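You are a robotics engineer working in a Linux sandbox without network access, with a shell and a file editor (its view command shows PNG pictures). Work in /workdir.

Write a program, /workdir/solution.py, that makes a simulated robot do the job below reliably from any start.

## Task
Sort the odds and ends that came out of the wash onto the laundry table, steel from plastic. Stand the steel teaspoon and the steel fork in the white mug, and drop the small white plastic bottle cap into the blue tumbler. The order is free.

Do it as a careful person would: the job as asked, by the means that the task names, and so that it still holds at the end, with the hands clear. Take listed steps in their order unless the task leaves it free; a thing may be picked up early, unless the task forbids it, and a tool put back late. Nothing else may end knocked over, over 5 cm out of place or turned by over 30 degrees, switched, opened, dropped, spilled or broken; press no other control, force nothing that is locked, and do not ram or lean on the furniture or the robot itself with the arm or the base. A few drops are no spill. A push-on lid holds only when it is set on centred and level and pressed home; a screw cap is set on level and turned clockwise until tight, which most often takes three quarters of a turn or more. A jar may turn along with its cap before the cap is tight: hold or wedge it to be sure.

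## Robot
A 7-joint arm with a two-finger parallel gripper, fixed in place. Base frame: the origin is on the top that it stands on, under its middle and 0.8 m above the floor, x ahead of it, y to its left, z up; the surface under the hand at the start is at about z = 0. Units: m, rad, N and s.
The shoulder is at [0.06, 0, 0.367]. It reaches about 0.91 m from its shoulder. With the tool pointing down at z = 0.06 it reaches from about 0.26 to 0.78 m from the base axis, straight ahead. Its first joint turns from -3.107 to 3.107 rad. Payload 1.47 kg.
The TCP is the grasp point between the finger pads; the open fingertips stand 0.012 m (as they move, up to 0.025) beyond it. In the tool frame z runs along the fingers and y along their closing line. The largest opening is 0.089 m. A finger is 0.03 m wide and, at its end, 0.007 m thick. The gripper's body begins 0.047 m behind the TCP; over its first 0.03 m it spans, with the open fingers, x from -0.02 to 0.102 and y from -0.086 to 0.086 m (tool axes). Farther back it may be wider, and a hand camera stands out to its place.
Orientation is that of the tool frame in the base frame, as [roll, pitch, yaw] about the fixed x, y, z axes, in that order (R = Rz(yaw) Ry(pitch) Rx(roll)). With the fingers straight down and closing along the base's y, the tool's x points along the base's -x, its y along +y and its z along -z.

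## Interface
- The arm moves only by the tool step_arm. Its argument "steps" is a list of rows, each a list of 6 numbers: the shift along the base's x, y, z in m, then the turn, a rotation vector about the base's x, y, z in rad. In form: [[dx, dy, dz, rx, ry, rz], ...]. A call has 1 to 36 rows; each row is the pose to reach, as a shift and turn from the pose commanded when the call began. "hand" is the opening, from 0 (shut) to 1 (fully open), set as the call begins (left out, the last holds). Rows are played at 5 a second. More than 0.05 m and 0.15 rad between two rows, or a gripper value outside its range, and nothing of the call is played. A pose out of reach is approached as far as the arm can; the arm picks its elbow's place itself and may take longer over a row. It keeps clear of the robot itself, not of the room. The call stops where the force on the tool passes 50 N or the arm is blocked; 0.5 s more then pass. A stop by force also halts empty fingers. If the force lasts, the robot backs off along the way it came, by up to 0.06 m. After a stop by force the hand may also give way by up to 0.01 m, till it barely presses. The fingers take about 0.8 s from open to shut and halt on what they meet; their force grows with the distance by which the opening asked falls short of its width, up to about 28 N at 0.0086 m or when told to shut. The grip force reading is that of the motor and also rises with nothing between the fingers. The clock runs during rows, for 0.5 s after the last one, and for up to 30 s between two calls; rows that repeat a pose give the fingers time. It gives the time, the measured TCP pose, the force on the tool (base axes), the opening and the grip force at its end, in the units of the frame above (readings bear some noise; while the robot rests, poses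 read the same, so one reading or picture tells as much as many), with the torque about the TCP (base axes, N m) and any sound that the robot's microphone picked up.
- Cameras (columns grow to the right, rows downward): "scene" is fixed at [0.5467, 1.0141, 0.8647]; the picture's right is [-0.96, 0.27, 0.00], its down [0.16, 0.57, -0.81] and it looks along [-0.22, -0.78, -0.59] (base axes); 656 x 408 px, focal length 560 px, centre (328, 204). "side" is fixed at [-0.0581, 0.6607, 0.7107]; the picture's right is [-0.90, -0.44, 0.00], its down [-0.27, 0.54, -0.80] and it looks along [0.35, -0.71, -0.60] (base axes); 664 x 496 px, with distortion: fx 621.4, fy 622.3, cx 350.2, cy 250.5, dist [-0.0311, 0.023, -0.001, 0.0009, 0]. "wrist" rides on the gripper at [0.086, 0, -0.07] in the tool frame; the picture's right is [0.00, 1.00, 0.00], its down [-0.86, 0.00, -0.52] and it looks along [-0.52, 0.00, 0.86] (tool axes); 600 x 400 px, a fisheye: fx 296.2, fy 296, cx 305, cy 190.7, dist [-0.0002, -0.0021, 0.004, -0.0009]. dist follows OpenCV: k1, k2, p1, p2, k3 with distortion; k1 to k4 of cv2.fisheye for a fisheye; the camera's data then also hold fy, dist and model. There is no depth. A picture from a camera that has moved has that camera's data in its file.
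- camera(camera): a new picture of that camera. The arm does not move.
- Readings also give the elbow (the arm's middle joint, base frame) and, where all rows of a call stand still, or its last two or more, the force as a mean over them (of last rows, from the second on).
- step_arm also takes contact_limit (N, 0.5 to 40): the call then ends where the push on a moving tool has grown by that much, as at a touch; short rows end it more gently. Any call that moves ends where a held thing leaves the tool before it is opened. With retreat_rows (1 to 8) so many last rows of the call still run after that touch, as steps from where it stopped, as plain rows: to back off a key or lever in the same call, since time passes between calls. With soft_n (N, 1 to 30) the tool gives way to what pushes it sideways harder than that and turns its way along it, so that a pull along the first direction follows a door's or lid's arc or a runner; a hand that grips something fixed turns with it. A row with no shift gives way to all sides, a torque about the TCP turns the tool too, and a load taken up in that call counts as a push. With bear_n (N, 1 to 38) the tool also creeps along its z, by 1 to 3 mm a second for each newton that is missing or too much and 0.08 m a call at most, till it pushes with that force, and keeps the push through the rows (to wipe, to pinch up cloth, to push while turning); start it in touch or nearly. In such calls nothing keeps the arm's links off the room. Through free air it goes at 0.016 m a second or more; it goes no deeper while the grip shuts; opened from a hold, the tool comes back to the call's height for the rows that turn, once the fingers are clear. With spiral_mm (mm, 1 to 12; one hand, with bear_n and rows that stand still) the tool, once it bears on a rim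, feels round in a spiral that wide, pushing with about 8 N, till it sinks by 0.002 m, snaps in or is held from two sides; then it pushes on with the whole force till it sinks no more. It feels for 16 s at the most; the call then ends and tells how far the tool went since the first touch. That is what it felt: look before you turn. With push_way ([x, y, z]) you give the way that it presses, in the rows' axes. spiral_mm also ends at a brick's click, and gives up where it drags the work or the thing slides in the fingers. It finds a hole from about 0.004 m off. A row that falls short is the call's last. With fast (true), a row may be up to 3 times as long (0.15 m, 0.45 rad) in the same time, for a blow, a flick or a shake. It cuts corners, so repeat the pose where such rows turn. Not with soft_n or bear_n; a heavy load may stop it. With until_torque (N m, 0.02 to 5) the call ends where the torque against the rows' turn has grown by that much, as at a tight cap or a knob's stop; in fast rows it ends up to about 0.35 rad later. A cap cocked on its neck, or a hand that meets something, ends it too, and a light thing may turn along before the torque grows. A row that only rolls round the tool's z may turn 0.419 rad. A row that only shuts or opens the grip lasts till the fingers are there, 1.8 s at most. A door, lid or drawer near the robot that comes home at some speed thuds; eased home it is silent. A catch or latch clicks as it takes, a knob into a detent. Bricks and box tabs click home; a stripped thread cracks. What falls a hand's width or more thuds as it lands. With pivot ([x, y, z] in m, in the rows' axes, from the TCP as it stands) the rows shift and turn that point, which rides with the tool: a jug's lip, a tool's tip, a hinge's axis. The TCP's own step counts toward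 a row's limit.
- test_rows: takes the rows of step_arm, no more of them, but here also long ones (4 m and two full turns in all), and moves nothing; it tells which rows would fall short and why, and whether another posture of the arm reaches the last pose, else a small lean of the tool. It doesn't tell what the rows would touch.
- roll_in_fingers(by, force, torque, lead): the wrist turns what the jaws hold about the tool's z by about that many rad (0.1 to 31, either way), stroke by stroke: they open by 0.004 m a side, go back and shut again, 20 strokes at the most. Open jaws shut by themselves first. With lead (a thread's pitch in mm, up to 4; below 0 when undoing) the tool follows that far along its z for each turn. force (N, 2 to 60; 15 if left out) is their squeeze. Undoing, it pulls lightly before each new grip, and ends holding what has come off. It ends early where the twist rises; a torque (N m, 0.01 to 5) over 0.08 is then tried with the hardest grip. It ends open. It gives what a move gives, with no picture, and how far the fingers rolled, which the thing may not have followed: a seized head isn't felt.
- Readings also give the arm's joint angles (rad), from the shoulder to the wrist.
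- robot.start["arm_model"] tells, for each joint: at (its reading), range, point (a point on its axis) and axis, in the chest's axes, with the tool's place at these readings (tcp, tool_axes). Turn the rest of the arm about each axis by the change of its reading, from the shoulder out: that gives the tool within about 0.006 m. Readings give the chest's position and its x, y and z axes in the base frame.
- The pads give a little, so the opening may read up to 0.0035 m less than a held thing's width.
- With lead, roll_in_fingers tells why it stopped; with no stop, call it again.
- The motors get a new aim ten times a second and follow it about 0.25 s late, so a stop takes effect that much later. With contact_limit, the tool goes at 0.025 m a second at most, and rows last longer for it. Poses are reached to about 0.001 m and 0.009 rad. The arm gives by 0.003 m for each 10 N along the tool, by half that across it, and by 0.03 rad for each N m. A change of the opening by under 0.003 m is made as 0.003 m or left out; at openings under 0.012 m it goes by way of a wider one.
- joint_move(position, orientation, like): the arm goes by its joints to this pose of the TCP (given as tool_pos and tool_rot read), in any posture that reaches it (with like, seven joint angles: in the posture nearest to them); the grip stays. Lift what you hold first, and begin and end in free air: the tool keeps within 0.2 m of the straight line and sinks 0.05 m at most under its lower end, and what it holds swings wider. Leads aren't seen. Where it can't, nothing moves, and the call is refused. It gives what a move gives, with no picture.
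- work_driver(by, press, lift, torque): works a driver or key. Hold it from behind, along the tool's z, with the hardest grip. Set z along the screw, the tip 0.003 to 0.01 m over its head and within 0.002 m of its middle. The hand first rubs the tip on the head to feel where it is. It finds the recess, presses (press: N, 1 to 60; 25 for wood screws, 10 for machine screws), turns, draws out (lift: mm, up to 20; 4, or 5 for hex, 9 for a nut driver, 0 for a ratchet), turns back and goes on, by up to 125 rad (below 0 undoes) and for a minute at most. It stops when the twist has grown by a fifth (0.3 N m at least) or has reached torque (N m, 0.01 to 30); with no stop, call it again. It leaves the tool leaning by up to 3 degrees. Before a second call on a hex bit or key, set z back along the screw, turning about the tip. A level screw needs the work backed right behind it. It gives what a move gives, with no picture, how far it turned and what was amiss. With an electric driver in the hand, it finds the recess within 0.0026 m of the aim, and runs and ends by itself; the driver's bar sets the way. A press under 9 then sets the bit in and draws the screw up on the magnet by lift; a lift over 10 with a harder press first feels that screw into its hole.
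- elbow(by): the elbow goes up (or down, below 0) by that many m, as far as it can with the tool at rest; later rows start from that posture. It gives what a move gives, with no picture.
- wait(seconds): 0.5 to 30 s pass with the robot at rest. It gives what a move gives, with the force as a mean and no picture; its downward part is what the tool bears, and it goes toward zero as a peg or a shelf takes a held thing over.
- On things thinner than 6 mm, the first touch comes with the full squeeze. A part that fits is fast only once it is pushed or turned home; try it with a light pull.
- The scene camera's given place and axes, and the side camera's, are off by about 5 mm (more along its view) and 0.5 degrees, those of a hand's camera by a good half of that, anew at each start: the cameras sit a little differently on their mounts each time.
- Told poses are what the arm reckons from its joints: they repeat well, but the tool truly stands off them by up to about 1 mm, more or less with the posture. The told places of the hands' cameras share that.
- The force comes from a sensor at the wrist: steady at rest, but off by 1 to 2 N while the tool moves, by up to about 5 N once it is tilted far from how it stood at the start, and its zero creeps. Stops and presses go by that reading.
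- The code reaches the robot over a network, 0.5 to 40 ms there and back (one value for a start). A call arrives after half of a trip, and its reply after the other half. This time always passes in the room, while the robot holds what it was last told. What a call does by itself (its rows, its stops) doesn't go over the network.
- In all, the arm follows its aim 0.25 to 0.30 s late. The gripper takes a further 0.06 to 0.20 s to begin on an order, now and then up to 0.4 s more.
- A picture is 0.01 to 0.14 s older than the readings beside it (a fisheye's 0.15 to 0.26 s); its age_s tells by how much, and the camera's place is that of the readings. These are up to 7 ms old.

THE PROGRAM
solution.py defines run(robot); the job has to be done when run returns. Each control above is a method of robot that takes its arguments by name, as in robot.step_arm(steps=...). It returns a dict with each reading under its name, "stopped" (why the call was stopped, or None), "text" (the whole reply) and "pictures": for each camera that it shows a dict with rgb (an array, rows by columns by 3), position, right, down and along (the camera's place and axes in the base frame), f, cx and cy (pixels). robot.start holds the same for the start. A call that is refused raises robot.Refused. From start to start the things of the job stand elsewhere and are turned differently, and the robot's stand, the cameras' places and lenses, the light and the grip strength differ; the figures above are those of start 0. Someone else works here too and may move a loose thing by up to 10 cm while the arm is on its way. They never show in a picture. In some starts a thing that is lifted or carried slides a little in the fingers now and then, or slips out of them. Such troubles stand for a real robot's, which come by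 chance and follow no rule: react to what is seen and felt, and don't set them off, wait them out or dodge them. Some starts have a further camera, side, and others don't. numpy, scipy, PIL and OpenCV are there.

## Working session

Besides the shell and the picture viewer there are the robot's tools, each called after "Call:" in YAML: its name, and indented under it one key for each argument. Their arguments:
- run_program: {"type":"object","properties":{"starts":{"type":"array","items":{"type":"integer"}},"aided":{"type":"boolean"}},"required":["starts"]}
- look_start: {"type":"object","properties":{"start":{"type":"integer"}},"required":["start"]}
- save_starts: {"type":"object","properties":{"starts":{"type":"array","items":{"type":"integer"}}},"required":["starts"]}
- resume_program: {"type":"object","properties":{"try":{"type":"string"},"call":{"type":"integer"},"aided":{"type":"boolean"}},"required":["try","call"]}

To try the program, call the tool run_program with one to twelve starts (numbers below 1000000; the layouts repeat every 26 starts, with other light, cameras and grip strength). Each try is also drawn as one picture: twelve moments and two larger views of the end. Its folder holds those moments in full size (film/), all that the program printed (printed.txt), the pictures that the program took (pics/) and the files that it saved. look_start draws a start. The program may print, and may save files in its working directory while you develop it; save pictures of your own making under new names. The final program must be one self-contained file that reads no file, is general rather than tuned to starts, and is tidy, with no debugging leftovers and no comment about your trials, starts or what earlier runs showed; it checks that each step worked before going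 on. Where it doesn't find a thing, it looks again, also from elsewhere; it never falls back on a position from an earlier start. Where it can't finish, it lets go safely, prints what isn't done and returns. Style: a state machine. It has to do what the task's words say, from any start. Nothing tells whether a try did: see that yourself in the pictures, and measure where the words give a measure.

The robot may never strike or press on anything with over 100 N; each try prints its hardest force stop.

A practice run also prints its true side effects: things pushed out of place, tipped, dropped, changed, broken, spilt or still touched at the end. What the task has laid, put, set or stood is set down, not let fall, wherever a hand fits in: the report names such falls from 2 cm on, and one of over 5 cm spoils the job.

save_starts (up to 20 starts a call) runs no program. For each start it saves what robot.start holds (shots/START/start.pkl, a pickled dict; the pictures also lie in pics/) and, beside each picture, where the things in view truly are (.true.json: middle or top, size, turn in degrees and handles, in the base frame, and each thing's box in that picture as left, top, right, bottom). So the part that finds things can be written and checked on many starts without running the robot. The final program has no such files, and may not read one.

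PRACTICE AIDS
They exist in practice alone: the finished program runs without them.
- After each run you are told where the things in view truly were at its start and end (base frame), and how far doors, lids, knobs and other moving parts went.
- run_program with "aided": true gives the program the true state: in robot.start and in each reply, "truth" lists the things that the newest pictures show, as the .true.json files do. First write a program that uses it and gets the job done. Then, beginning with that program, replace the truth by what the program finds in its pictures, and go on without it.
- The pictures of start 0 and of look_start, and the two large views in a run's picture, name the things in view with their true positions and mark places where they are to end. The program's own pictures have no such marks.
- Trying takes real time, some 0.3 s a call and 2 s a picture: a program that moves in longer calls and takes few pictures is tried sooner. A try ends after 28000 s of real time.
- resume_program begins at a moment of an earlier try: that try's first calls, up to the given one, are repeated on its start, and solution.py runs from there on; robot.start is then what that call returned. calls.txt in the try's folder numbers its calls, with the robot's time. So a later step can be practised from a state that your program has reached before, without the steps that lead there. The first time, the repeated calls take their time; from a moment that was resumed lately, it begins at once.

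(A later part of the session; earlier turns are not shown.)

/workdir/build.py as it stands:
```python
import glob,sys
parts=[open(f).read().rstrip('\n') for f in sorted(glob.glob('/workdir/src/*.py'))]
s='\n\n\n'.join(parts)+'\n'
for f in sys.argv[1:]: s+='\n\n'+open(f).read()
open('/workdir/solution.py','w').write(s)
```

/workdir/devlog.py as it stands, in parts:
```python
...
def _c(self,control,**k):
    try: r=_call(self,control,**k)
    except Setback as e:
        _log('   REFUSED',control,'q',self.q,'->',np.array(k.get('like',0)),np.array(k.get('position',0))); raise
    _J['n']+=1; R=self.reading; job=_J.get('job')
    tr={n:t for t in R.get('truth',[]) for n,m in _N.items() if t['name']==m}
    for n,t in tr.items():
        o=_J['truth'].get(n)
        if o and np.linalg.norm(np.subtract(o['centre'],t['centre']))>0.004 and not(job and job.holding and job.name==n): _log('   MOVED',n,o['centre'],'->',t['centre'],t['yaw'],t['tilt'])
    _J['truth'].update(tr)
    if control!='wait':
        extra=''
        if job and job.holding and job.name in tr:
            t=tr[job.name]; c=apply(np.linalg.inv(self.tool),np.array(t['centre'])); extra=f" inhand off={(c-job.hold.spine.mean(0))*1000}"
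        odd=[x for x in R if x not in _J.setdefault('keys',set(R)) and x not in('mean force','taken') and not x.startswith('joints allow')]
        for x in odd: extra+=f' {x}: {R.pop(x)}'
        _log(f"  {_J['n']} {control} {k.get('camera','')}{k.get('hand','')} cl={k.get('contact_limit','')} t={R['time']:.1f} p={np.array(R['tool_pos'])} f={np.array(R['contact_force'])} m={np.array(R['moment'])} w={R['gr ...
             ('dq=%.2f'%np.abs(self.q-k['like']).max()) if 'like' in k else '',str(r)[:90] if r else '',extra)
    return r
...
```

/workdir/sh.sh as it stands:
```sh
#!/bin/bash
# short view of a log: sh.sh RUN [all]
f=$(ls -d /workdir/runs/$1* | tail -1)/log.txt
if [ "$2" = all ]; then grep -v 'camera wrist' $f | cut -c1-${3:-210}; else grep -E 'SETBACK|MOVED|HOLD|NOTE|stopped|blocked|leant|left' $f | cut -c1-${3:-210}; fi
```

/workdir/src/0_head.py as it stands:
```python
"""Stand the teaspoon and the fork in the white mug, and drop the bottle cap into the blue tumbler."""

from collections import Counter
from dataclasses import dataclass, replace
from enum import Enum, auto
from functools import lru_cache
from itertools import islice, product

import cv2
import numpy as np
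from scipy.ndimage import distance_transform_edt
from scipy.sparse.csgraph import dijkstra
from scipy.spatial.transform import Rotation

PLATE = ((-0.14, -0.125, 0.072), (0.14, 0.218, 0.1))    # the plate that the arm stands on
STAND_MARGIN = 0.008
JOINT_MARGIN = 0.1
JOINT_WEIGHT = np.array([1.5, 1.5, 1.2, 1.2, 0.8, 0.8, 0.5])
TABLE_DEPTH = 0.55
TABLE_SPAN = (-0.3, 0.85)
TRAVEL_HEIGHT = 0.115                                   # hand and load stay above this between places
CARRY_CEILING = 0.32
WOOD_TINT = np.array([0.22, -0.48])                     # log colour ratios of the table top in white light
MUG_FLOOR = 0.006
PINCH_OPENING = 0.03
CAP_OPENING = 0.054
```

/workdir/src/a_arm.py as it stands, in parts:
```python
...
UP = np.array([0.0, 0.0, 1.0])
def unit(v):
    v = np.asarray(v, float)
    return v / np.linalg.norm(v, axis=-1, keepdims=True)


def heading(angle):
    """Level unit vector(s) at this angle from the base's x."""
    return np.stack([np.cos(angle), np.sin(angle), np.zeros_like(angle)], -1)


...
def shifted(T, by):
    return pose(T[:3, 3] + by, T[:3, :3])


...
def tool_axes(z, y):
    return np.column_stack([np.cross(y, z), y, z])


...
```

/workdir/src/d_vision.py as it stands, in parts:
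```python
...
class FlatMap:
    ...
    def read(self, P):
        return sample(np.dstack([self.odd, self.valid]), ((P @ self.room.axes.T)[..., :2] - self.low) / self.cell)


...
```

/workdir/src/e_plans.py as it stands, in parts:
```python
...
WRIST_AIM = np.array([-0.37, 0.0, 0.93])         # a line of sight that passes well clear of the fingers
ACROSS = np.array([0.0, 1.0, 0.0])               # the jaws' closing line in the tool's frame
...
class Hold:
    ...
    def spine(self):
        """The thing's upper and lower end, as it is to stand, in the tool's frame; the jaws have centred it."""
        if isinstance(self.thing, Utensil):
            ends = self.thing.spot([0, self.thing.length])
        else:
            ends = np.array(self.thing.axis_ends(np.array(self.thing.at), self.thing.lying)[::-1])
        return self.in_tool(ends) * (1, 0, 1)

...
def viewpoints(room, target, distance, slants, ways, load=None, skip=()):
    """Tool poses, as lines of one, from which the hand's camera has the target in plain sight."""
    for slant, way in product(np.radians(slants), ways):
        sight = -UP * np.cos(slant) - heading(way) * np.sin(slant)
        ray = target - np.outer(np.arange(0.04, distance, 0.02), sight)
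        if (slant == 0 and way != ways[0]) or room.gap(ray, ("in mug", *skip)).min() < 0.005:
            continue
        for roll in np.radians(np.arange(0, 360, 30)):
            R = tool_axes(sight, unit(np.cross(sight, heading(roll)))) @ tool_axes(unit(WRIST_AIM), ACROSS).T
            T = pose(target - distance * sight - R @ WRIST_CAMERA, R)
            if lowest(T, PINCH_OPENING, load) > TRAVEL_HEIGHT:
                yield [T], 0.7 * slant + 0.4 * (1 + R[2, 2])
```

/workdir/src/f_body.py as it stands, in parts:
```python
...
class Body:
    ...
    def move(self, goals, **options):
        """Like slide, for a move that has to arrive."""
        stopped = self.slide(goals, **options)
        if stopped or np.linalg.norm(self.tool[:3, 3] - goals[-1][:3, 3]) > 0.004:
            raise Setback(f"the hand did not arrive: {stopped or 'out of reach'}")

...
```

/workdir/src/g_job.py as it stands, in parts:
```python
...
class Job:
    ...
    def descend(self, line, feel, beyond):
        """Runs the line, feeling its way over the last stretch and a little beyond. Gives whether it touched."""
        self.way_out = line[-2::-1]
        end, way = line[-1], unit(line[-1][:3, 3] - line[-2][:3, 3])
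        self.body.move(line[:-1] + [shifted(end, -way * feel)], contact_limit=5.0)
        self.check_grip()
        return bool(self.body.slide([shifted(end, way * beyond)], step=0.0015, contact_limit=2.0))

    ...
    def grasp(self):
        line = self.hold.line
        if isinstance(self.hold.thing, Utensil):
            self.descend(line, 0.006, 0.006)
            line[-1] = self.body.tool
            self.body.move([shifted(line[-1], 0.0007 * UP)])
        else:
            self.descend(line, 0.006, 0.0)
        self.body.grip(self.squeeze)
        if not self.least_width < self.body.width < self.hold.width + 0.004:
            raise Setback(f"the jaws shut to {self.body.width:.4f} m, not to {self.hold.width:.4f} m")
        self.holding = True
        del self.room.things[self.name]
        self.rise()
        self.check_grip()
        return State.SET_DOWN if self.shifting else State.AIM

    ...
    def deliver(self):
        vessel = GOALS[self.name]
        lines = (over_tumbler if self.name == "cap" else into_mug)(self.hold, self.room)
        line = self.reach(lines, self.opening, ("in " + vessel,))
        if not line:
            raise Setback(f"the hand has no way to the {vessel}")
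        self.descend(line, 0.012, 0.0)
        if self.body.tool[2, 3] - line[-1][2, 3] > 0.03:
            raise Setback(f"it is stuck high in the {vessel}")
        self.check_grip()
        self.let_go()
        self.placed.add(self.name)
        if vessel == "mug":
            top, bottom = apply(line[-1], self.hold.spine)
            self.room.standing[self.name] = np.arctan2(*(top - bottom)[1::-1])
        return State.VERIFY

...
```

View /workdir/pics/a.png

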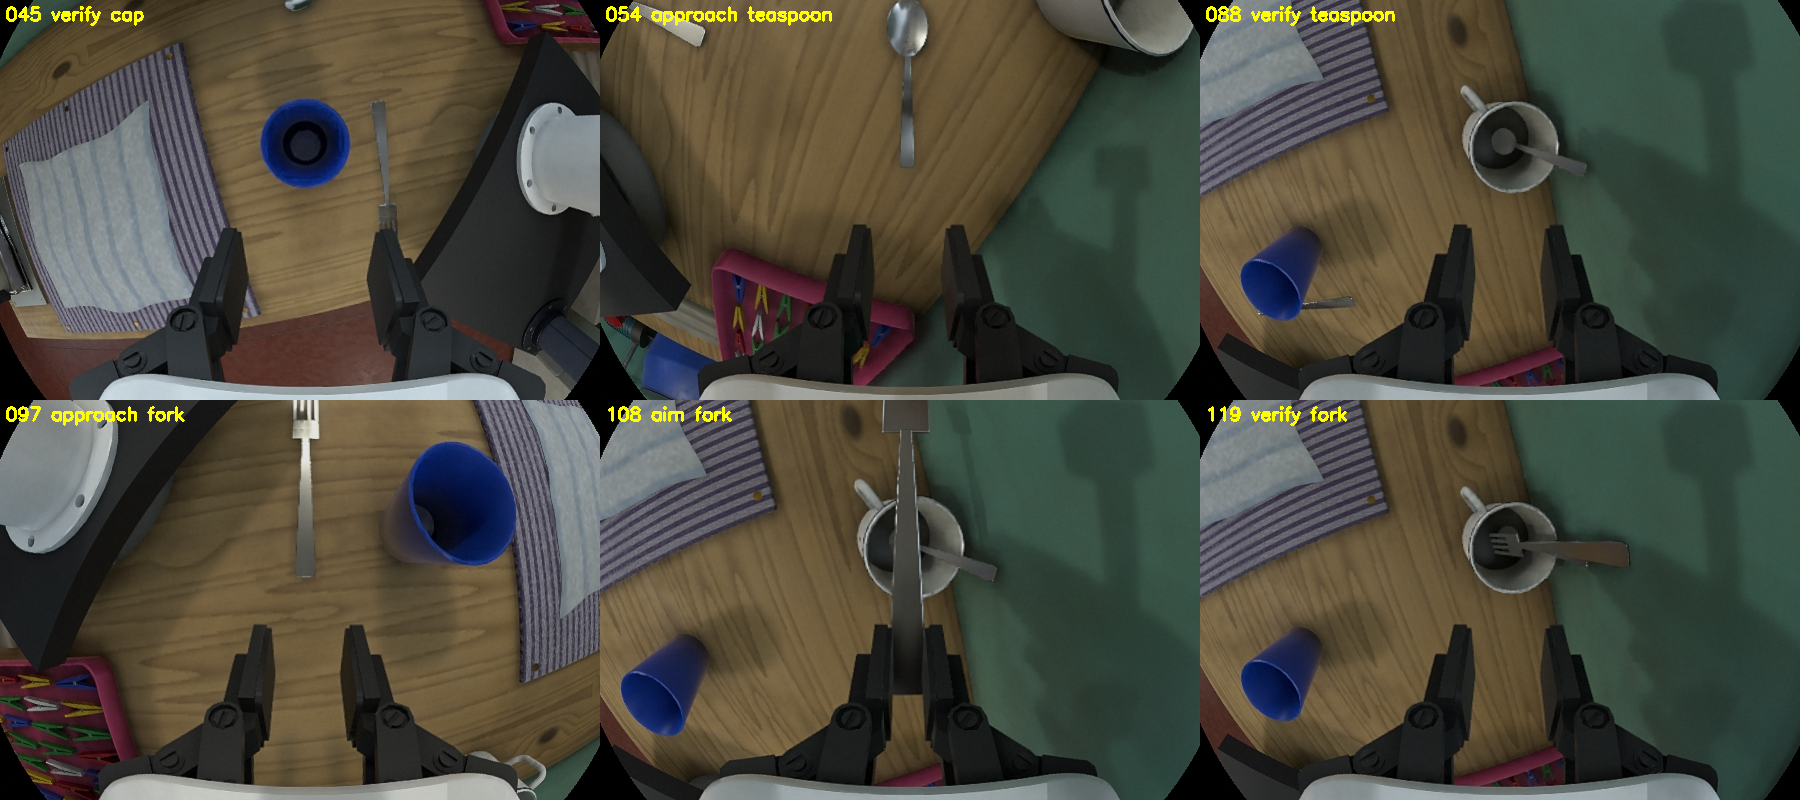

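```bash
cd /workdir; python - <<'E'
p='/workdir/src/e_plans.py'; s=open(p).read()
s=s.replace('''        for roll in np.radians(np.arange(0, 360, 30)):
            R = tool_axes(sight, unit(np.cross(sight, heading(roll)))) @ tool_axes(unit(WRIST_AIM), ACROSS).T
''','''        for roll, aside in product(np.radians(np.arange(0, 360, 30)), (0,) if load is None else (-0.4, 0.4)):
            aim = unit(WRIST_AIM + aside * ACROSS)
            R = (tool_axes(sight, unit(np.cross(sight, heading(roll))))
                 @ tool_axes(aim, unit(np.cross(aim, (1, 0, 0)))).T)
''')
open(p,'w').write(s)
p='/workdir/src/g_job.py'; s=open(p).read()
s=s.replace('''            self.body.move([shifted(line[-1], 0.0007 * UP)])
''','')
s=s.replace('''        self.descend(line, 0.012, 0.0)
        if self.body.tool''','''        self.descend(line, 0.012, 0.0 if self.name == "cap" else 0.01)
        if self.body.tool''')
open(p,'w').write(s)
p='/workdir/src/0_head.py'; s=open(p).read()
s=s.replace("PINCH_OPENING = 0.03\n","PINCH_OPENING = 0.033\n")
open(p,'w').write(s)
p='/workdir/devlog.py'; s=open(p).read()
s=s.replace('''extra=f" inhand off={(c-job.hold.spine.mean(0))*1000}"''','''off=((c-job.hold.spine.mean(0))*1000).round(1); extra=f" off={off}"
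            if np.linalg.norm(off-_J.get('off',off*0))>4: extra+=' SLID'; _J['off']=off
        elif job and not job.holding: _J.pop('off',0)''')
open(p,'w').write(s)
E
sed -i "s/SETBACK|MOVED/SETBACK|SLID|MOVED/; s/|stopped|/|/" sh.sh; python build.py devlog.py
```

```text
(no output)
```

Call:
run_program:
  starts: [0,2,3,4,5,6,7,8]
  aided: true

```text
start 0: the program ran to its end; ended at 262 s after 164 calls; force stops 0; side effects: none; picture: runs/017_start0/film.png
truly, at the start (base frame, m): teaspoon middle [0.202, 0.006, 0.002], turned 31.0 degrees; fork middle [0.26, 0.148, 0.002], turned -70.0 degrees; bottle cap middle [0.38, -0.122, 0.008], turned 15.0 degrees; plastic tumbler middle [0.295, 0.268, 0.053], turned 46.0 degrees; laundry window casement middle [0.483, -0.294, 0.692], turned to 0.0 degrees (shut 0.0, open 70.0); peg jaw middle [0.251, -0.245, 0.009], turned to -0.0 degrees (shut 0.0, open 18.0); clothes peg middle [0.244, -0.239, 0.009], turned 49.0 degrees; clothes peg middle [0.229, -0.223, 0.009], turned -131.0 degrees; peg jaw middle [0.222, -0.217, 0.009], turned to -0.0 degrees (shut 0.0, open 18.0); clothes peg middle [0.266, -0.26, 0.009], turned 42.0 degrees; peg jaw middle [0.272, -0.267, 0.009], turned to -0.0 degrees (shut 0.0, open 18.0); peg jaw middle [0.207, -0.201, 0.009], turned to -0.0 degrees (shut 0.0, open 18.0); clothes peg middle [0.2, -0.195, 0.009], turned 48.0 degrees; peg jaw middle [0.288, -0.283, 0.009], turned to -0.0 degrees (shut 0.0, open 18.0); clothes peg middle [0.295, -0.289, 0.009], turned -132.0 degrees; peg jaw middle [0.185, -0.179, 0.009], turned to -0.0 degrees (shut 0.0, open 18.0)
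truly, at the end (base frame, m): teaspoon middle [0.568, 0.071, 0.059], turned 89.0 degrees; fork middle [0.57, 0.059, 0.079], turned 90.0 degrees; bottle cap middle [0.313, -0.177, 0.008], turned 17.0 degrees; plastic tumbler middle [0.295, 0.268, 0.053], turned 46.0 degrees; clothes peg middle [0.244, -0.239, 0.009], turned 49.0 degrees; peg jaw middle [0.251, -0.245, 0.009], turned to -0.0 degrees (shut 0.0, open 18.0); clothes peg middle [0.229, -0.223, 0.009], turned -131.0 degrees; peg jaw middle [0.222, -0.217, 0.009], turned to -0.0 degrees (shut 0.0, open 18.0); clothes peg middle [0.266, -0.26, 0.009], turned 42.0 degrees; peg jaw middle [0.207, -0.201, 0.009], turned to -0.0 degrees (shut 0.0, open 18.0); peg jaw middle [0.272, -0.267, 0.009], turned to -0.0 degrees (shut 0.0, open 18.0); clothes peg middle [0.2, -0.195, 0.009], turned 48.0 degrees; peg jaw middle [0.288, -0.283, 0.009], turned to -0.0 degrees (shut 0.0, open 18.0); peg jaw middle [0.185, -0.179, 0.009], turned to -0.0 degrees (shut 0.0, open 18.0); clothes peg middle [0.295, -0.289, 0.009], turned -132.0 degrees; clothes peg middle [0.178, -0.173, 0.009], turned 48.0 degrees
truly, parts that move: laundry window casement turns from 0 (shut) to 70 (open) degrees: 0 at the start, 0 to 0 on the way, 0 at the end; peg jaw turns from 0 (shut) to 18 (open) degrees: -0 at the start, -0 to -0 on the way, -0 at the end; peg jaw turns from 0 (shut) to 18 (open) degrees: -0 at the start, -0 to -0 on the way, -0 at the end; peg jaw turns from 0 (shut) to 18 (open) degrees: -0 at the start, -0 to -0 on the way, -0 at the end; peg jaw turns from 0 (shut) to 18 (open) degrees: -0 at the start, -0 to -0 on the way, -0 at the end; peg jaw turns from 0 (shut) to 18 (open) degrees: -0 at the start, -0 to -0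 on the way, -0 at the end; peg jaw turns from 0 (shut) to 18 (open) degrees: -0 at the start, -0 to -0 on the way, -0 at the end; peg jaw turns from 0 (shut) to 18 (open) degrees: -0 at the start, -0 to -0 on the way, -0 at the end
cap, grasp: the jaws shut to 0.0281 m, not to 0.0340 m
cap, approach: the hand has no way to it
cap, approach: the hand has no way to it
cap, approach: the hand has no way to it
teaspoon, approach: the teaspoon is not where it was
teaspoon, approach: the teaspoon is not where it was
teaspoon, approach: the teaspoon is not where it was

start 2: the program ran to its end; ended at 247 s after 156 calls; force stops 0; side effects: none; picture: runs/017_start2/film.png
truly, at the start (base frame, m): teaspoon middle [0.323, -0.124, 0.002], turned -164.0 degrees; fork middle [0.248, 0.006, 0.002], turned -109.0 degrees; bottle cap middle [0.394, -0.197, 0.008], turned -80.0 degrees; plastic tumbler middle [0.174, 0.118, 0.053], turned -119.0 degrees; peg jaw middle [0.121, -0.187, 0.009], turned to -0.0 degrees (shut 0.0, open 18.0); clothes peg middle [0.128, -0.193, 0.009], turned -132.0 degrees; clothes peg middle [0.143, -0.208, 0.009], turned 48.0 degrees; peg jaw middle [0.15, -0.214, 0.009], turned to -0.0 degrees (shut 0.0, open 18.0); clothes peg middle [0.165, -0.23, 0.009], turned 48.0 degrees; enamel mug middle [0.411, 0.05, 0.043], turned 145.0 degrees; peg jaw middle [0.171, -0.236, 0.009], turned to -0.0 degrees (shut 0.0, open 18.0); peg jaw middle [0.187, -0.253, 0.009], turned to -0.0 degrees (shut 0.0, open 18.0); clothes peg middle [0.062, -0.245, 0.009], turned 46.0 degrees; clothes peg middle [0.194, -0.258, 0.009], turned -131.0 degrees; peg jaw middle [0.069, -0.251, 0.009], turned to -0.0 degrees (shut 0.0, open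 18.0); clothes peg middle [0.084, -0.267, 0.009], turned 46.0 degrees
truly, at the end (base frame, m): teaspoon middle [0.411, 0.046, 0.06], turned -59.0 degrees; mug top [0.424, 0.043, 0.004], turned 145.0 degrees; fork middle [0.425, 0.071, 0.078], turned -93.0 degrees; bottle cap middle [0.176, 0.12, 0.021], turned -140.0 degrees; plastic tumbler middle [0.174, 0.118, 0.053], turned -119.0 degrees; enamel mug middle [0.412, 0.051, 0.043], turned 145.0 degrees; clothes peg middle [0.128, -0.193, 0.009], turned -132.0 degrees; clothes peg middle [0.143, -0.208, 0.009], turned 48.0 degrees; peg jaw middle [0.15, -0.214, 0.009], turned to -0.0 degrees (shut 0.0, open 18.0); peg jaw middle [0.121, -0.187, 0.009], turned to -0.0 degrees (shut 0.0, open 18.0); clothes peg middle [0.165, -0.23, 0.009], turned 48.0 degrees; peg jaw middle [0.171, -0.236, 0.009], turned to -0.0 degrees (shut 0.0, open 18.0); peg jaw middle [0.187, -0.253, 0.009], turned to -0.0 degrees (shut 0.0, open 18.0); clothes peg middle [0.194, -0.258, 0.009], turned -131.0 degrees; clothes peg middle [0.208, -0.274, 0.009], turned 49.0 degrees; peg jaw middle [0.215, -0.28, 0.009], turned to -0.0 degrees (shut 0.0, open 18.0)
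truly, parts that move: peg jaw turns from 0 (shut) to 18 (open) degrees: -0 at the start, -0 to -0 on the way, -0 at the end; peg jaw turns from 0 (shut) to 18 (open) degrees: -0 at the start, -0 to -0 on the way, -0 at the end; peg jaw turns from 0 (shut) to 18 (open) degrees: -0 at the start, -0 to -0 on the way, -0 at the end; peg jaw turns from 0 (shut) to 18 (open) degrees: -0 at the start, -0 to -0 on the way, -0 at the end; peg jaw turns from 0 (shut) to 18 (open) degrees: -0 at the start, -0 to -0 on the way, -0 at the end; peg jaw turns from 0 (shut) to 18 (open) degrees: -0 at the start, -0 to -0 on the way, -0 at the end; peg jaw turns from 0 (shut) to 18 (open) degrees: -0 at the start, -0 to -0 on the way, -0 at the end; peg jaw turns from 0 (shut) to 18 (open) degrees: -0 at the start, -0 to -0 on the way, -0 at the end
teaspoon, approach: the mug is not where it was
teaspoon, approach: the mug is not where it was
teaspoon, deliver: the hand did not arrive: stopped in row 8: the force on the tool changed by as much as was asked; the commanded pose now lies on the row's line, as far along as the tool got
teaspoon, deliver: the hand did not arrive: stopped in row 8: the force on the tool changed by as much as was asked; the commanded pose now lies on the row's line, as far along as the tool got
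teaspoon, recover: it slipped out of the fingers
Not done: the teaspoon is not in the mug.

start 3: the program ran to its end; ended at 380 s after 246 calls; force stops 0; side effects: tumbler was pushed out of place; picture: runs/017_start3/film.png
truly, at the start (base frame, m): teaspoon middle [0.225, 0.286, 0.002], turned 49.0 degrees; fork middle [0.328, 0.494, 0.002], turned -107.0 degrees; bottle cap middle [0.18, 0.115, 0.008], turned -172.0 degrees; plastic tumbler middle [0.059, 0.315, 0.032], turned 172.0 degrees; enamel mug middle [0.38, 0.3, 0.043], turned -92.0 degrees; pillowcase middle [0.088, 0.653, 0.009], its own corners [[0.229, 0.49, 0.009], [0.232, 0.788, 0.015], [-0.034, 0.805, 0.009], [-0.038, 0.506, 0.011]], 100% lying open
truly, at the end (base frame, m): teaspoon middle [0.388, 0.311, 0.058], turned 148.0 degrees; mug top [0.381, 0.315, 0.004], turned -93.0 degrees; fork middle [0.404, 0.295, 0.08], turned 136.0 degrees; bottle cap middle [0.05, 0.312, 0.012], turned 16.0 degrees; plastic tumbler middle [0.058, 0.311, 0.053], turned -66.0 degrees; enamel mug middle [0.381, 0.3, 0.043], turned -93.0 degrees; clothes peg middle [0.32, -0.046, 0.009], turned -86.0 degrees; peg jaw middle [0.35, -0.045, 0.009], turned to -0.0 degrees (shut 0.0, open 18.0); clothes peg middle [0.341, -0.046, 0.009], turned 94.0 degrees; peg jaw middle [0.311, -0.046, 0.009], turned to -0.0 degrees (shut 0.0, open 18.0); peg jaw middle [0.288, -0.046, 0.009], turned to -0.0 degrees (shut 0.0, open 18.0); clothes peg middle [0.372, -0.046, 0.009], turned 87.0 degrees; clothes peg middle [0.279, -0.046, 0.009], turned 93.0 degrees; peg jaw middle [0.381, -0.046, 0.009], turned to -0.0 degrees (shut 0.0, open 18.0); peg jaw middle [0.257, -0.046, 0.009], turned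 to -0.0 degrees (shut 0.0, open 18.0); clothes peg middle [0.248, -0.046, 0.009], turned 93.0 degrees
truly, parts that move: peg jaw turns from 0 (shut) to 18 (open) degrees: -0 at the start, -0 to -0 on the way, -0 at the end; peg jaw turns from 0 (shut) to 18 (open) degrees: -0 at the start, -0 to -0 on the way, -0 at the end; peg jaw turns from 0 (shut) to 18 (open) degrees: -0 at the start, -0 to -0 on the way, -0 at the end; peg jaw turns from 0 (shut) to 18 (open) degrees: -0 at the start, -0 to -0 on the way, -0 at the end; peg jaw turns from 0 (shut) to 18 (open) degrees: -0 at the start, -0 to -0 on the way, -0 at the end; iron dial turns from 0 (shut) to 140 (open) degrees: 0 at the start, 0 to 0 on the way, 0 at the end; peg jaw turns from 0 (shut) to 18 (open) degrees: -0 at the start, -0 to -0 on the way, -0 at the end; peg jaw turns from 0 (shut) to 18 (open) degrees: -0 at the start, -0 to -0 on the way, -0 at the end
teaspoon, grasp: the jaws shut to 0.0000 m, not to 0.0097 m
tumbler, approach: the tumbler is not where it was
teaspoon, approach: the teaspoon is not where it was

start 4: the program ran to its end; ended at 336 s after 198 calls; force stops 0; side effects: none; picture: runs/017_start4/film.png
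truly, at the start (base frame, m): teaspoon middle [0.251, -0.016, 0.002], turned 49.0 degrees; fork middle [0.518, -0.023, 0.002], turned -128.0 degrees; bottle cap middle [0.293, -0.125, 0.008], turned -178.0 degrees; plastic tumbler middle [0.237, 0.129, 0.053], turned 101.0 degrees; pillowcase middle [0.524, 0.399, 0.009], its own corners [[0.508, 0.184, 0.009], [0.722, 0.393, 0.015], [0.545, 0.593, 0.009], [0.331, 0.385, 0.011]], 100% lying open; enamel mug middle [0.641, 0.104, 0.043], turned 46.0 degrees
truly, at the end (base frame, m): teaspoon middle [0.633, 0.079, 0.059], turned 96.0 degrees; mug top [0.631, 0.093, 0.004], turned 46.0 degrees; fork middle [0.509, -0.059, 0.002], turned -143.0 degrees; bottle cap middle [0.241, 0.124, 0.012], turned -83.0 degrees; plastic tumbler middle [0.236, 0.129, 0.053], turned 101.0 degrees; enamel mug middle [0.641, 0.104, 0.043], turned 46.0 degrees; pillowcase middle [0.524, 0.399, 0.009], its own corners [[0.508, 0.184, 0.009], [0.722, 0.393, 0.015], [0.545, 0.593, 0.009], [0.331, 0.385, 0.011]], 100% lying open; clothes peg middle [0.26, -0.324, 0.009], turned -132.0 degrees; peg jaw middle [0.253, -0.318, 0.009], turned to -0.0 degrees (shut 0.0, open 18.0); peg jaw middle [0.237, -0.302, 0.009], turned to -0.0 degrees (shut 0.0, open 18.0); clothes peg middle [0.231, -0.296, 0.009], turned 42.0 degrees; peg jaw middle [0.215, -0.28, 0.009], turned to -0.0 degrees (shut 0.0, open 18.0); clothes peg middle [0.208, -0.274, 0.009], turned 49.0 degrees
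truly, parts that move: peg jaw turns from 0 (shut) to 18 (open) degrees: -0 at the start, -0 to -0 on the way, -0 at the end; peg jaw turns from 0 (shut) to 18 (open) degrees: -0 at the start, -0 to -0 on the way, -0 at the end; peg jaw turns from 0 (shut) to 18 (open) degrees: -0 at the start, -0 to -0 on the way, -0 at the end; peg jaw turns from 0 (shut) to 18 (open) degrees: -0 at the start, -0 to -0 on the way, -0 at the end; peg jaw turns from 0 (shut) to 18 (open) degrees: -0 at the start, -0 to -0 on the way, -0 at the end; peg jaw turns from 0 (shut) to 18 (open) degrees: -0 at the start, -0 to -0 on the way, -0 at the end; peg jaw turns from 0 (shut) to 18 (open) degrees: -0 at the start, -0 to -0 on the way, -0 at the end; peg jaw turns from 0 (shut) to 18 (open) degrees: -0 at the start, -0 to -0 on the way, -0 at the end
cap, grasp: the jaws shut to 0.0281 m, not to 0.0340 m
fork, grasp: the jaws shut to 0.0145 m, not to 0.0077 m
fork, grasp: the jaws shut to 0.0145 m, not to 0.0077 m
fork, grasp: the jaws shut to 0.0000 m, not to 0.0132 m
fork, grasp: the jaws shut to 0.0000 m, not to 0.0146 m
fork, grasp: the jaws shut to 0.0000 m, not to 0.0159 m
fork, grasp: the jaws shut to 0.0000 m, not to 0.0132 m

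start 5: the program ran to its end; ended at 244 s after 151 calls; force stops 0; side effects: none; picture: runs/017_start5/film.png
truly, at the start (base frame, m): teaspoon middle [0.107, -0.213, 0.002], turned -143.0 degrees; mug top [0.281, -0.376, 0.004], turned 96.0 degrees; fork middle [0.324, -0.213, 0.002], turned -125.0 degrees; bottle cap middle [0.229, -0.242, 0.008], turned 134.0 degrees; plastic tumbler middle [0.244, -0.003, 0.053], turned -97.0 degrees; laundry window casement middle [0.083, -0.549, 0.692], turned to 0.0 degrees (shut 0.0, open 70.0); peg jaw middle [-0.046, -0.35, 0.009], turned to -0.0 degrees (shut 0.0, open 18.0); clothes peg middle [-0.046, -0.372, 0.009], turned -3.0 degrees; clothes peg middle [-0.046, -0.341, 0.009], turned 4.0 degrees; peg jaw middle [-0.046, -0.381, 0.009], turned to -0.0 degrees (shut 0.0, open 18.0); clothes peg middle [-0.046, -0.32, 0.009], turned -176.0 degrees; peg jaw middle [-0.046, -0.404, 0.009], turned to -0.0 degrees (shut 0.0, open 18.0); peg jaw middle [-0.046, -0.311, 0.009], turned to -0.0 degrees (shut 0.0, open 18.0); clothes peg middle [-0.046, -0.413, 0.009], turned -177.0 degrees; peg jaw middle [-0.046, -0.288, 0.009], turned to -0.0 degrees (shut 0.0, open 18.0); clothes peg middle [-0.046, -0.279, 0.009], turned 3.0 degrees
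truly, at the end (base frame, m): teaspoon middle [0.307, -0.383, 0.066], turned 118.0 degrees; mug top [0.281, -0.377, 0.004], turned 97.0 degrees; fork middle [0.165, -0.406, 0.045], turned 8.0 degrees; bottle cap middle [0.244, -0.009, 0.012], turned -147.0 degrees; plastic tumbler middle [0.244, -0.003, 0.053], turned -97.0 degrees; enamel mug middle [0.279, -0.363, 0.043], turned 97.0 degrees; pillowcase middle [0.653, -0.088, 0.009], its own corners [[0.49, -0.229, 0.009], [0.788, -0.232, 0.015], [0.805, 0.034, 0.009], [0.506, 0.038, 0.011]], 100% lying open; peg jaw middle [-0.046, -0.218, 0.009], turned to -0.0 degrees (shut 0.0, open 18.0); clothes peg middle [-0.046, -0.227, 0.009], turned -177.0 degrees; clothes peg middle [-0.046, -0.248, 0.009], turned 3.0 degrees; peg jaw middle [-0.046, -0.257, 0.009], turned to -0.0 degrees (shut 0.0, open 18.0); clothes peg middle [-0.046, -0.279, 0.009], turned 3.0 degrees; peg jaw middle [-0.046, -0.288, 0.009], turned to -0.0 degrees (shut 0.0, open 18.0); peg jaw middle [-0.046, -0.311, 0.009], turned to -0.0 degrees (shut 0.0, open 18.0); clothes peg middle [-0.046, -0.32, 0.009], turned -176.0 degrees; clothes peg middle [-0.046, -0.341, 0.009], turned 4.0 degrees
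truly, parts that move: laundry window casement turns from 0 (shut) to 70 (open) degrees: 0 at the start, 0 to 0 on the way, 0 at the end; peg jaw turns from 0 (shut) to 18 (open) degrees: -0 at the start, -0 to -0 on the way, -0 at the end; peg jaw turns from 0 (shut) to 18 (open) degrees: -0 at the start, -0 to -0 on the way, -0 at the end; peg jaw turns from 0 (shut) to 18 (open) degrees: -0 at the start, -0 to -0 on the way, -0 at the end; peg jaw turns from 0 (shut) to 18 (open) degrees: -0 at the start, -0 to -0 on the way, -0 at the end; peg jaw turns from 0 (shut) to 18 (open) degrees: -0 at the start, -0 to -0 on the way, -0 at the end; peg jaw turns from 0 (shut) to 18 (open) degrees: -0 at the start, -0 to -0 on the way, -0 at the end; peg jaw turns from 0 (shut) to 18 (open) degrees: -0 at the start, -0 to -0 on the way, -0 at the end
cap, grasp: the jaws shut to 0.0281 m, not to 0.0340 m
fork, deliver: the arm did not arrive: the held thing left the tool; the commanded pose is now the measured one
fork, recover: it slipped out of the fingers
fork, deliver: the hand did not arrive: stopped in row 9: the force on the tool changed by as much as was asked; the commanded pose now lies on the row's line, as far along as the tool got
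fork, deliver: the hand did not arrive: stopped in row 9: the force on the tool changed by as much as was asked; the commanded pose now lies on the row's line, as far along as the tool got
fork, recover: it slipped out of the fingers
Not done: the fork is not in the mug.

start 6: the program ran to its end; ended at 201 s after 134 calls; force stops 0; side effects: fork was dropped, not set down; picture: runs/017_start6/film.png
truly, at the start (base frame, m): teaspoon middle [0.178, -0.282, 0.002], turned 66.0 degrees; mug top [0.304, -0.374, 0.004], turned 59.0 degrees; fork middle [0.253, -0.163, 0.002], turned 171.0 degrees; bottle cap middle [0.089, -0.194, 0.008], turned 110.0 degrees; plastic tumbler middle [0.208, -0.039, 0.053], turned 18.0 degrees; enamel mug middle [0.312, -0.361, 0.043], turned 59.0 degrees; laundry window casement middle [0.083, -0.549, 0.692], turned to 0.0 degrees (shut 0.0, open 70.0)
truly, at the end (base frame, m): teaspoon middle [0.288, -0.385, 0.062], turned 32.0 degrees; mug top [0.304, -0.374, 0.004], turned 59.0 degrees; fork middle [0.432, -0.358, 0.002], turned -20.0 degrees; bottle cap middle [0.089, -0.194, 0.008], turned 110.0 degrees; plastic tumbler middle [0.208, -0.039, 0.053], turned 18.0 degrees; enamel mug middle [0.311, -0.361, 0.043], turned 59.0 degrees; pillowcase middle [0.653, -0.088, 0.009], its own corners [[0.49, -0.229, 0.009], [0.788, -0.232, 0.015], [0.805, 0.034, 0.009], [0.506, 0.038, 0.011]], 100% lying open
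truly, parts that move: laundry window casement turns from 0 (shut) to 70 (open) degrees: 0 at the start, 0 to 0 on the way, 0 at the end; peg jaw turns from 0 (shut) to 18 (open) degrees: -0 at the start, -0 to -0 on the way, -0 at the end; peg jaw turns from 0 (shut) to 18 (open) degrees: -0 at the start, -0 to -0 on the way, -0 at the end; peg jaw turns from 0 (shut) to 18 (open) degrees: -0 at the start, -0 to -0 on the way, -0 at the end; peg jaw turns from 0 (shut) to 18 (open) degrees: -0 at the start, -0 to -0 on the way, -0 at the end; peg jaw turns from 0 (shut) to 18 (open) degrees: -0 at the start, -0 to -0 on the way, -0 at the end; peg jaw turns from 0 (shut) to 18 (open) degrees: -0 at the start, -0 to -0 on the way, -0 at the end; peg jaw turns from 0 (shut) to 18 (open) degrees: -0 at the start, -0 to -0 on the way, -0 at the end
fork, grasp: the hand did not arrive: stopped in row 8: the held thing left the tool; the commanded pose is now the measured one
fork, recover: it slipped out of the fingers
fork, deliver: the arm did not arrive: the held thing left the tool; the commanded pose is now the measured one
fork, recover: it slipped out of the fingers
fork, grasp: the jaws shut to 0.0140 m, not to 0.0099 m
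Not done: the cap is not in the tumbler.
Not done: the fork is not in the mug.

start 7: the program ran to its end; ended at 289 s after 187 calls; force stops 0; side effects: none; picture: runs/017_start7/film.png
truly, at the start (base frame, m): teaspoon middle [0.213, -0.035, 0.002], turned -24.0 degrees; mug top [0.618, 0.092, 0.004], turned 137.0 degrees; fork middle [0.192, 0.203, 0.002], turned 51.0 degrees; bottle cap middle [0.279, -0.143, 0.008], turned 113.0 degrees; plastic tumbler middle [0.346, 0.022, 0.053], turned -145.0 degrees; pillowcase middle [0.524, 0.399, 0.009], its own corners [[0.508, 0.184, 0.009], [0.722, 0.393, 0.015], [0.545, 0.593, 0.009], [0.331, 0.385, 0.011]], 100% lying open
truly, at the end (base frame, m): teaspoon middle [0.635, 0.083, 0.061], turned 151.0 degrees; mug top [0.618, 0.092, 0.004], turned 137.0 degrees; fork middle [0.192, 0.203, 0.002], turned 51.0 degrees; bottle cap middle [0.352, 0.017, 0.012], turned 119.0 degrees; plastic tumbler middle [0.346, 0.022, 0.053], turned -145.0 degrees; peg jaw middle [0.171, -0.236, 0.009], turned to -0.0 degrees (shut 0.0, open 18.0); clothes peg middle [0.165, -0.23, 0.009], turned 48.0 degrees; clothes peg middle [0.194, -0.259, 0.009], turned -131.0 degrees; peg jaw middle [0.15, -0.214, 0.009], turned to -0.0 degrees (shut 0.0, open 18.0); clothes peg middle [0.143, -0.208, 0.009], turned 48.0 degrees; clothes peg middle [0.208, -0.274, 0.009], turned 49.0 degrees; clothes peg middle [0.128, -0.193, 0.009], turned -132.0 degrees; peg jaw middle [0.121, -0.187, 0.009], turned to -0.0 degrees (shut 0.0, open 18.0); clothes peg middle [0.231, -0.296, 0.009], turned 42.0 degrees; peg jaw middle [0.237, -0.302, 0.009], turned to -0.0 degrees (shut 0.0, open 18.0); enamel mug middle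 [0.607, 0.102, 0.043], turned 137.0 degrees
truly, parts that move: peg jaw turns from 0 (shut) to 18 (open) degrees: -0 at the start, -0 to -0 on the way, -0 at the end; peg jaw turns from 0 (shut) to 18 (open) degrees: -0 at the start, -0 to -0 on the way, -0 at the end; peg jaw turns from 0 (shut) to 18 (open) degrees: -0 at the start, -0 to -0 on the way, -0 at the end; peg jaw turns from 0 (shut) to 18 (open) degrees: -0 at the start, -0 to -0 on the way, -0 at the end; peg jaw turns from 0 (shut) to 18 (open) degrees: -0 at the start, -0 to -0 on the way, -0 at the end; peg jaw turns from 0 (shut) to 18 (open) degrees: -0 at the start, -0 to -0 on the way, -0 at the end; peg jaw turns from 0 (shut) to 18 (open) degrees: -0 at the start, -0 to -0 on the way, -0 at the end; peg jaw turns from 0 (shut) to 18 (open) degrees: -0 at the start, -0 to -0 on the way, -0 at the end
teaspoon, approach: the tumbler is not where it was
Not done: the fork is not in the mug.

start 8: the simulator could not run this start; take another
```

```bash
cd /workdir
for s in 0 2 3 4 5 6 7; do echo "== $s"; ./sh.sh 017_start$s | sed -E 's/ f=\[[^]]*\] m=\[[^]]*\]//; s/spine=.*//; s/; the commanded[a-z ,'"'"']*//' | cut -c1-170 | uniq | head -24; done
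```

```text
<any output was lost: the command ran, but nothing it printed to stdout or stderr could be saved (most likely the disk is full: No space left on device)>
```

```bash
df -h /workdir /tmp; du -sh /workdir/runs/* /workdir/shots /workdir/pics /tmp/bash_jobs* 2>/dev/null; ls -la /workdir /workdir/src
```

```text
<any output was lost: the command ran, but nothing it printed to stdout or stderr could be saved (most likely the disk is full: No space left on device)>
```

```bash
cd /workdir && rm -f runs/00[6-9]_*/look_*.pkl runs/01[0-6]_*/look_*.pkl; df -h /workdir /tmp; du -sh runs/* shots pics /tmp/bash_jobs* 2>/dev/null
```

```text
Filesystem      Size  Used Avail Use% Mounted on
/dev/vda        252G   82G   15M 100% /
/dev/vda        252G   82G   15M 100% /
1.3M	runs/003_start3
7.6M	runs/006_start0
6.5M	runs/007_start0
7.5M	runs/008_start0
6.5M	runs/009_start1
4.6M	runs/010_start1
6.3M	runs/011_start1
4.4M	runs/012_start1
4.4M	runs/013_start1
4.9M	runs/014_start1
4.8M	runs/015_start1
11M	runs/016_start1
37M	runs/017_start0
40M	runs/017_start2
62M	runs/017_start3
39M	runs/017_start4
35M	runs/017_start5
41M	runs/017_start6
52M	runs/017_start7
80G	runs/017_start8
235M	shots
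2.0M	pics
4.0K	/tmp/bash_jobs.1000
```

```bash
cd /workdir && ls -la runs/017_start8 | head -20; ls runs/017_start8 | wc -l; du -sh runs/017_start8/* 2>/dev/null | sort -h | tail -5; ps aux --sort=-%cpu | head -8; id
```

```text
total 82923100
drwxr-xr-x  4 agent agent        4096 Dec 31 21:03 .
drwxr-xr-x 22 agent agent        4096 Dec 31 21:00 ..
drwxr-xr-x  2 agent agent        4096 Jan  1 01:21 .link
-rw-r--r--  1 agent agent 84899311616 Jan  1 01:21 log.txt
-rw-r--r--  1 agent agent      724885 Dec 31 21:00 look_003.pkl
-rw-r--r--  1 agent agent      724961 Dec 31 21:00 look_006.pkl
-rw-r--r--  1 agent agent      724925 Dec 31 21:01 look_009.pkl
-rw-r--r--  1 agent agent      724944 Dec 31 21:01 look_013.pkl
-rw-r--r--  1 agent agent      725662 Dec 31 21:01 look_020.pkl
-rw-r--r--  1 agent agent      725482 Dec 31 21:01 look_023.pkl
-rw-r--r--  1 agent agent      725644 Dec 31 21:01 look_026.pkl
-rw-r--r--  1 agent agent      725482 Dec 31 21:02 look_029.pkl
-rw-r--r--  1 agent agent      725644 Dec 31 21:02 look_032.pkl
-rw-r--r--  1 agent agent      725482 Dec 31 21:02 look_035.pkl
-rw-r--r--  1 agent agent      725644 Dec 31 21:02 look_038.pkl
-rw-r--r--  1 agent agent      725482 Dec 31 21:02 look_041.pkl
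-rw-r--r--  1 agent agent      725644 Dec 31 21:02 look_044.pkl
-rw-r--r--  1 agent agent      725482 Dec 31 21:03 look_047.pkl
-rw-r--r--  1 agent agent      725644 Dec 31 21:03 look_050.pkl
23
712K	runs/017_start8/look_056.pkl
712K	runs/017_start8/look_059.pkl
712K	runs/017_start8/look_062.pkl
7.2M	runs/017_start8/pics
80G	runs/017_start8/log.txt
USER       PID %CPU %MEM    VSZ   RSS TTY      STAT START   TIME COMMAND
root         1  0.2  0.3  64940 13204 ?        S<Ll  2026   0:59 /process_api --firecracker-init --addr 0.0.0.0:2024 --max-ws-buffer-size 32768 --block-local-connections --log-vsock-port 5002 --control-vsock-port 5001 --listen-vsock-port 2024 --tcp-readiness-only --auth-required
root      3595  0.0  0.0      0     0 ?        I    01:10   0:00 [kworker/u8:1-events_unbound]
root      2746  0.0  0.0      0     0 ?        I     2026   0:01 [kworker/0:2-virtio_vsock]
root      3598  0.0  0.0      0     0 ?        I    01:15   0:00 [kworker/u8:0-flush-254:0]
root        41  0.0  0.0      0     0 ?        S     2026   0:01 [kcompactd0]
root        15  0.0  0.0      0     0 ?        I     2026   0:01 [rcu_preempt]
uid=1000(agent) gid=1000(agent) groups=1000(agent)
```

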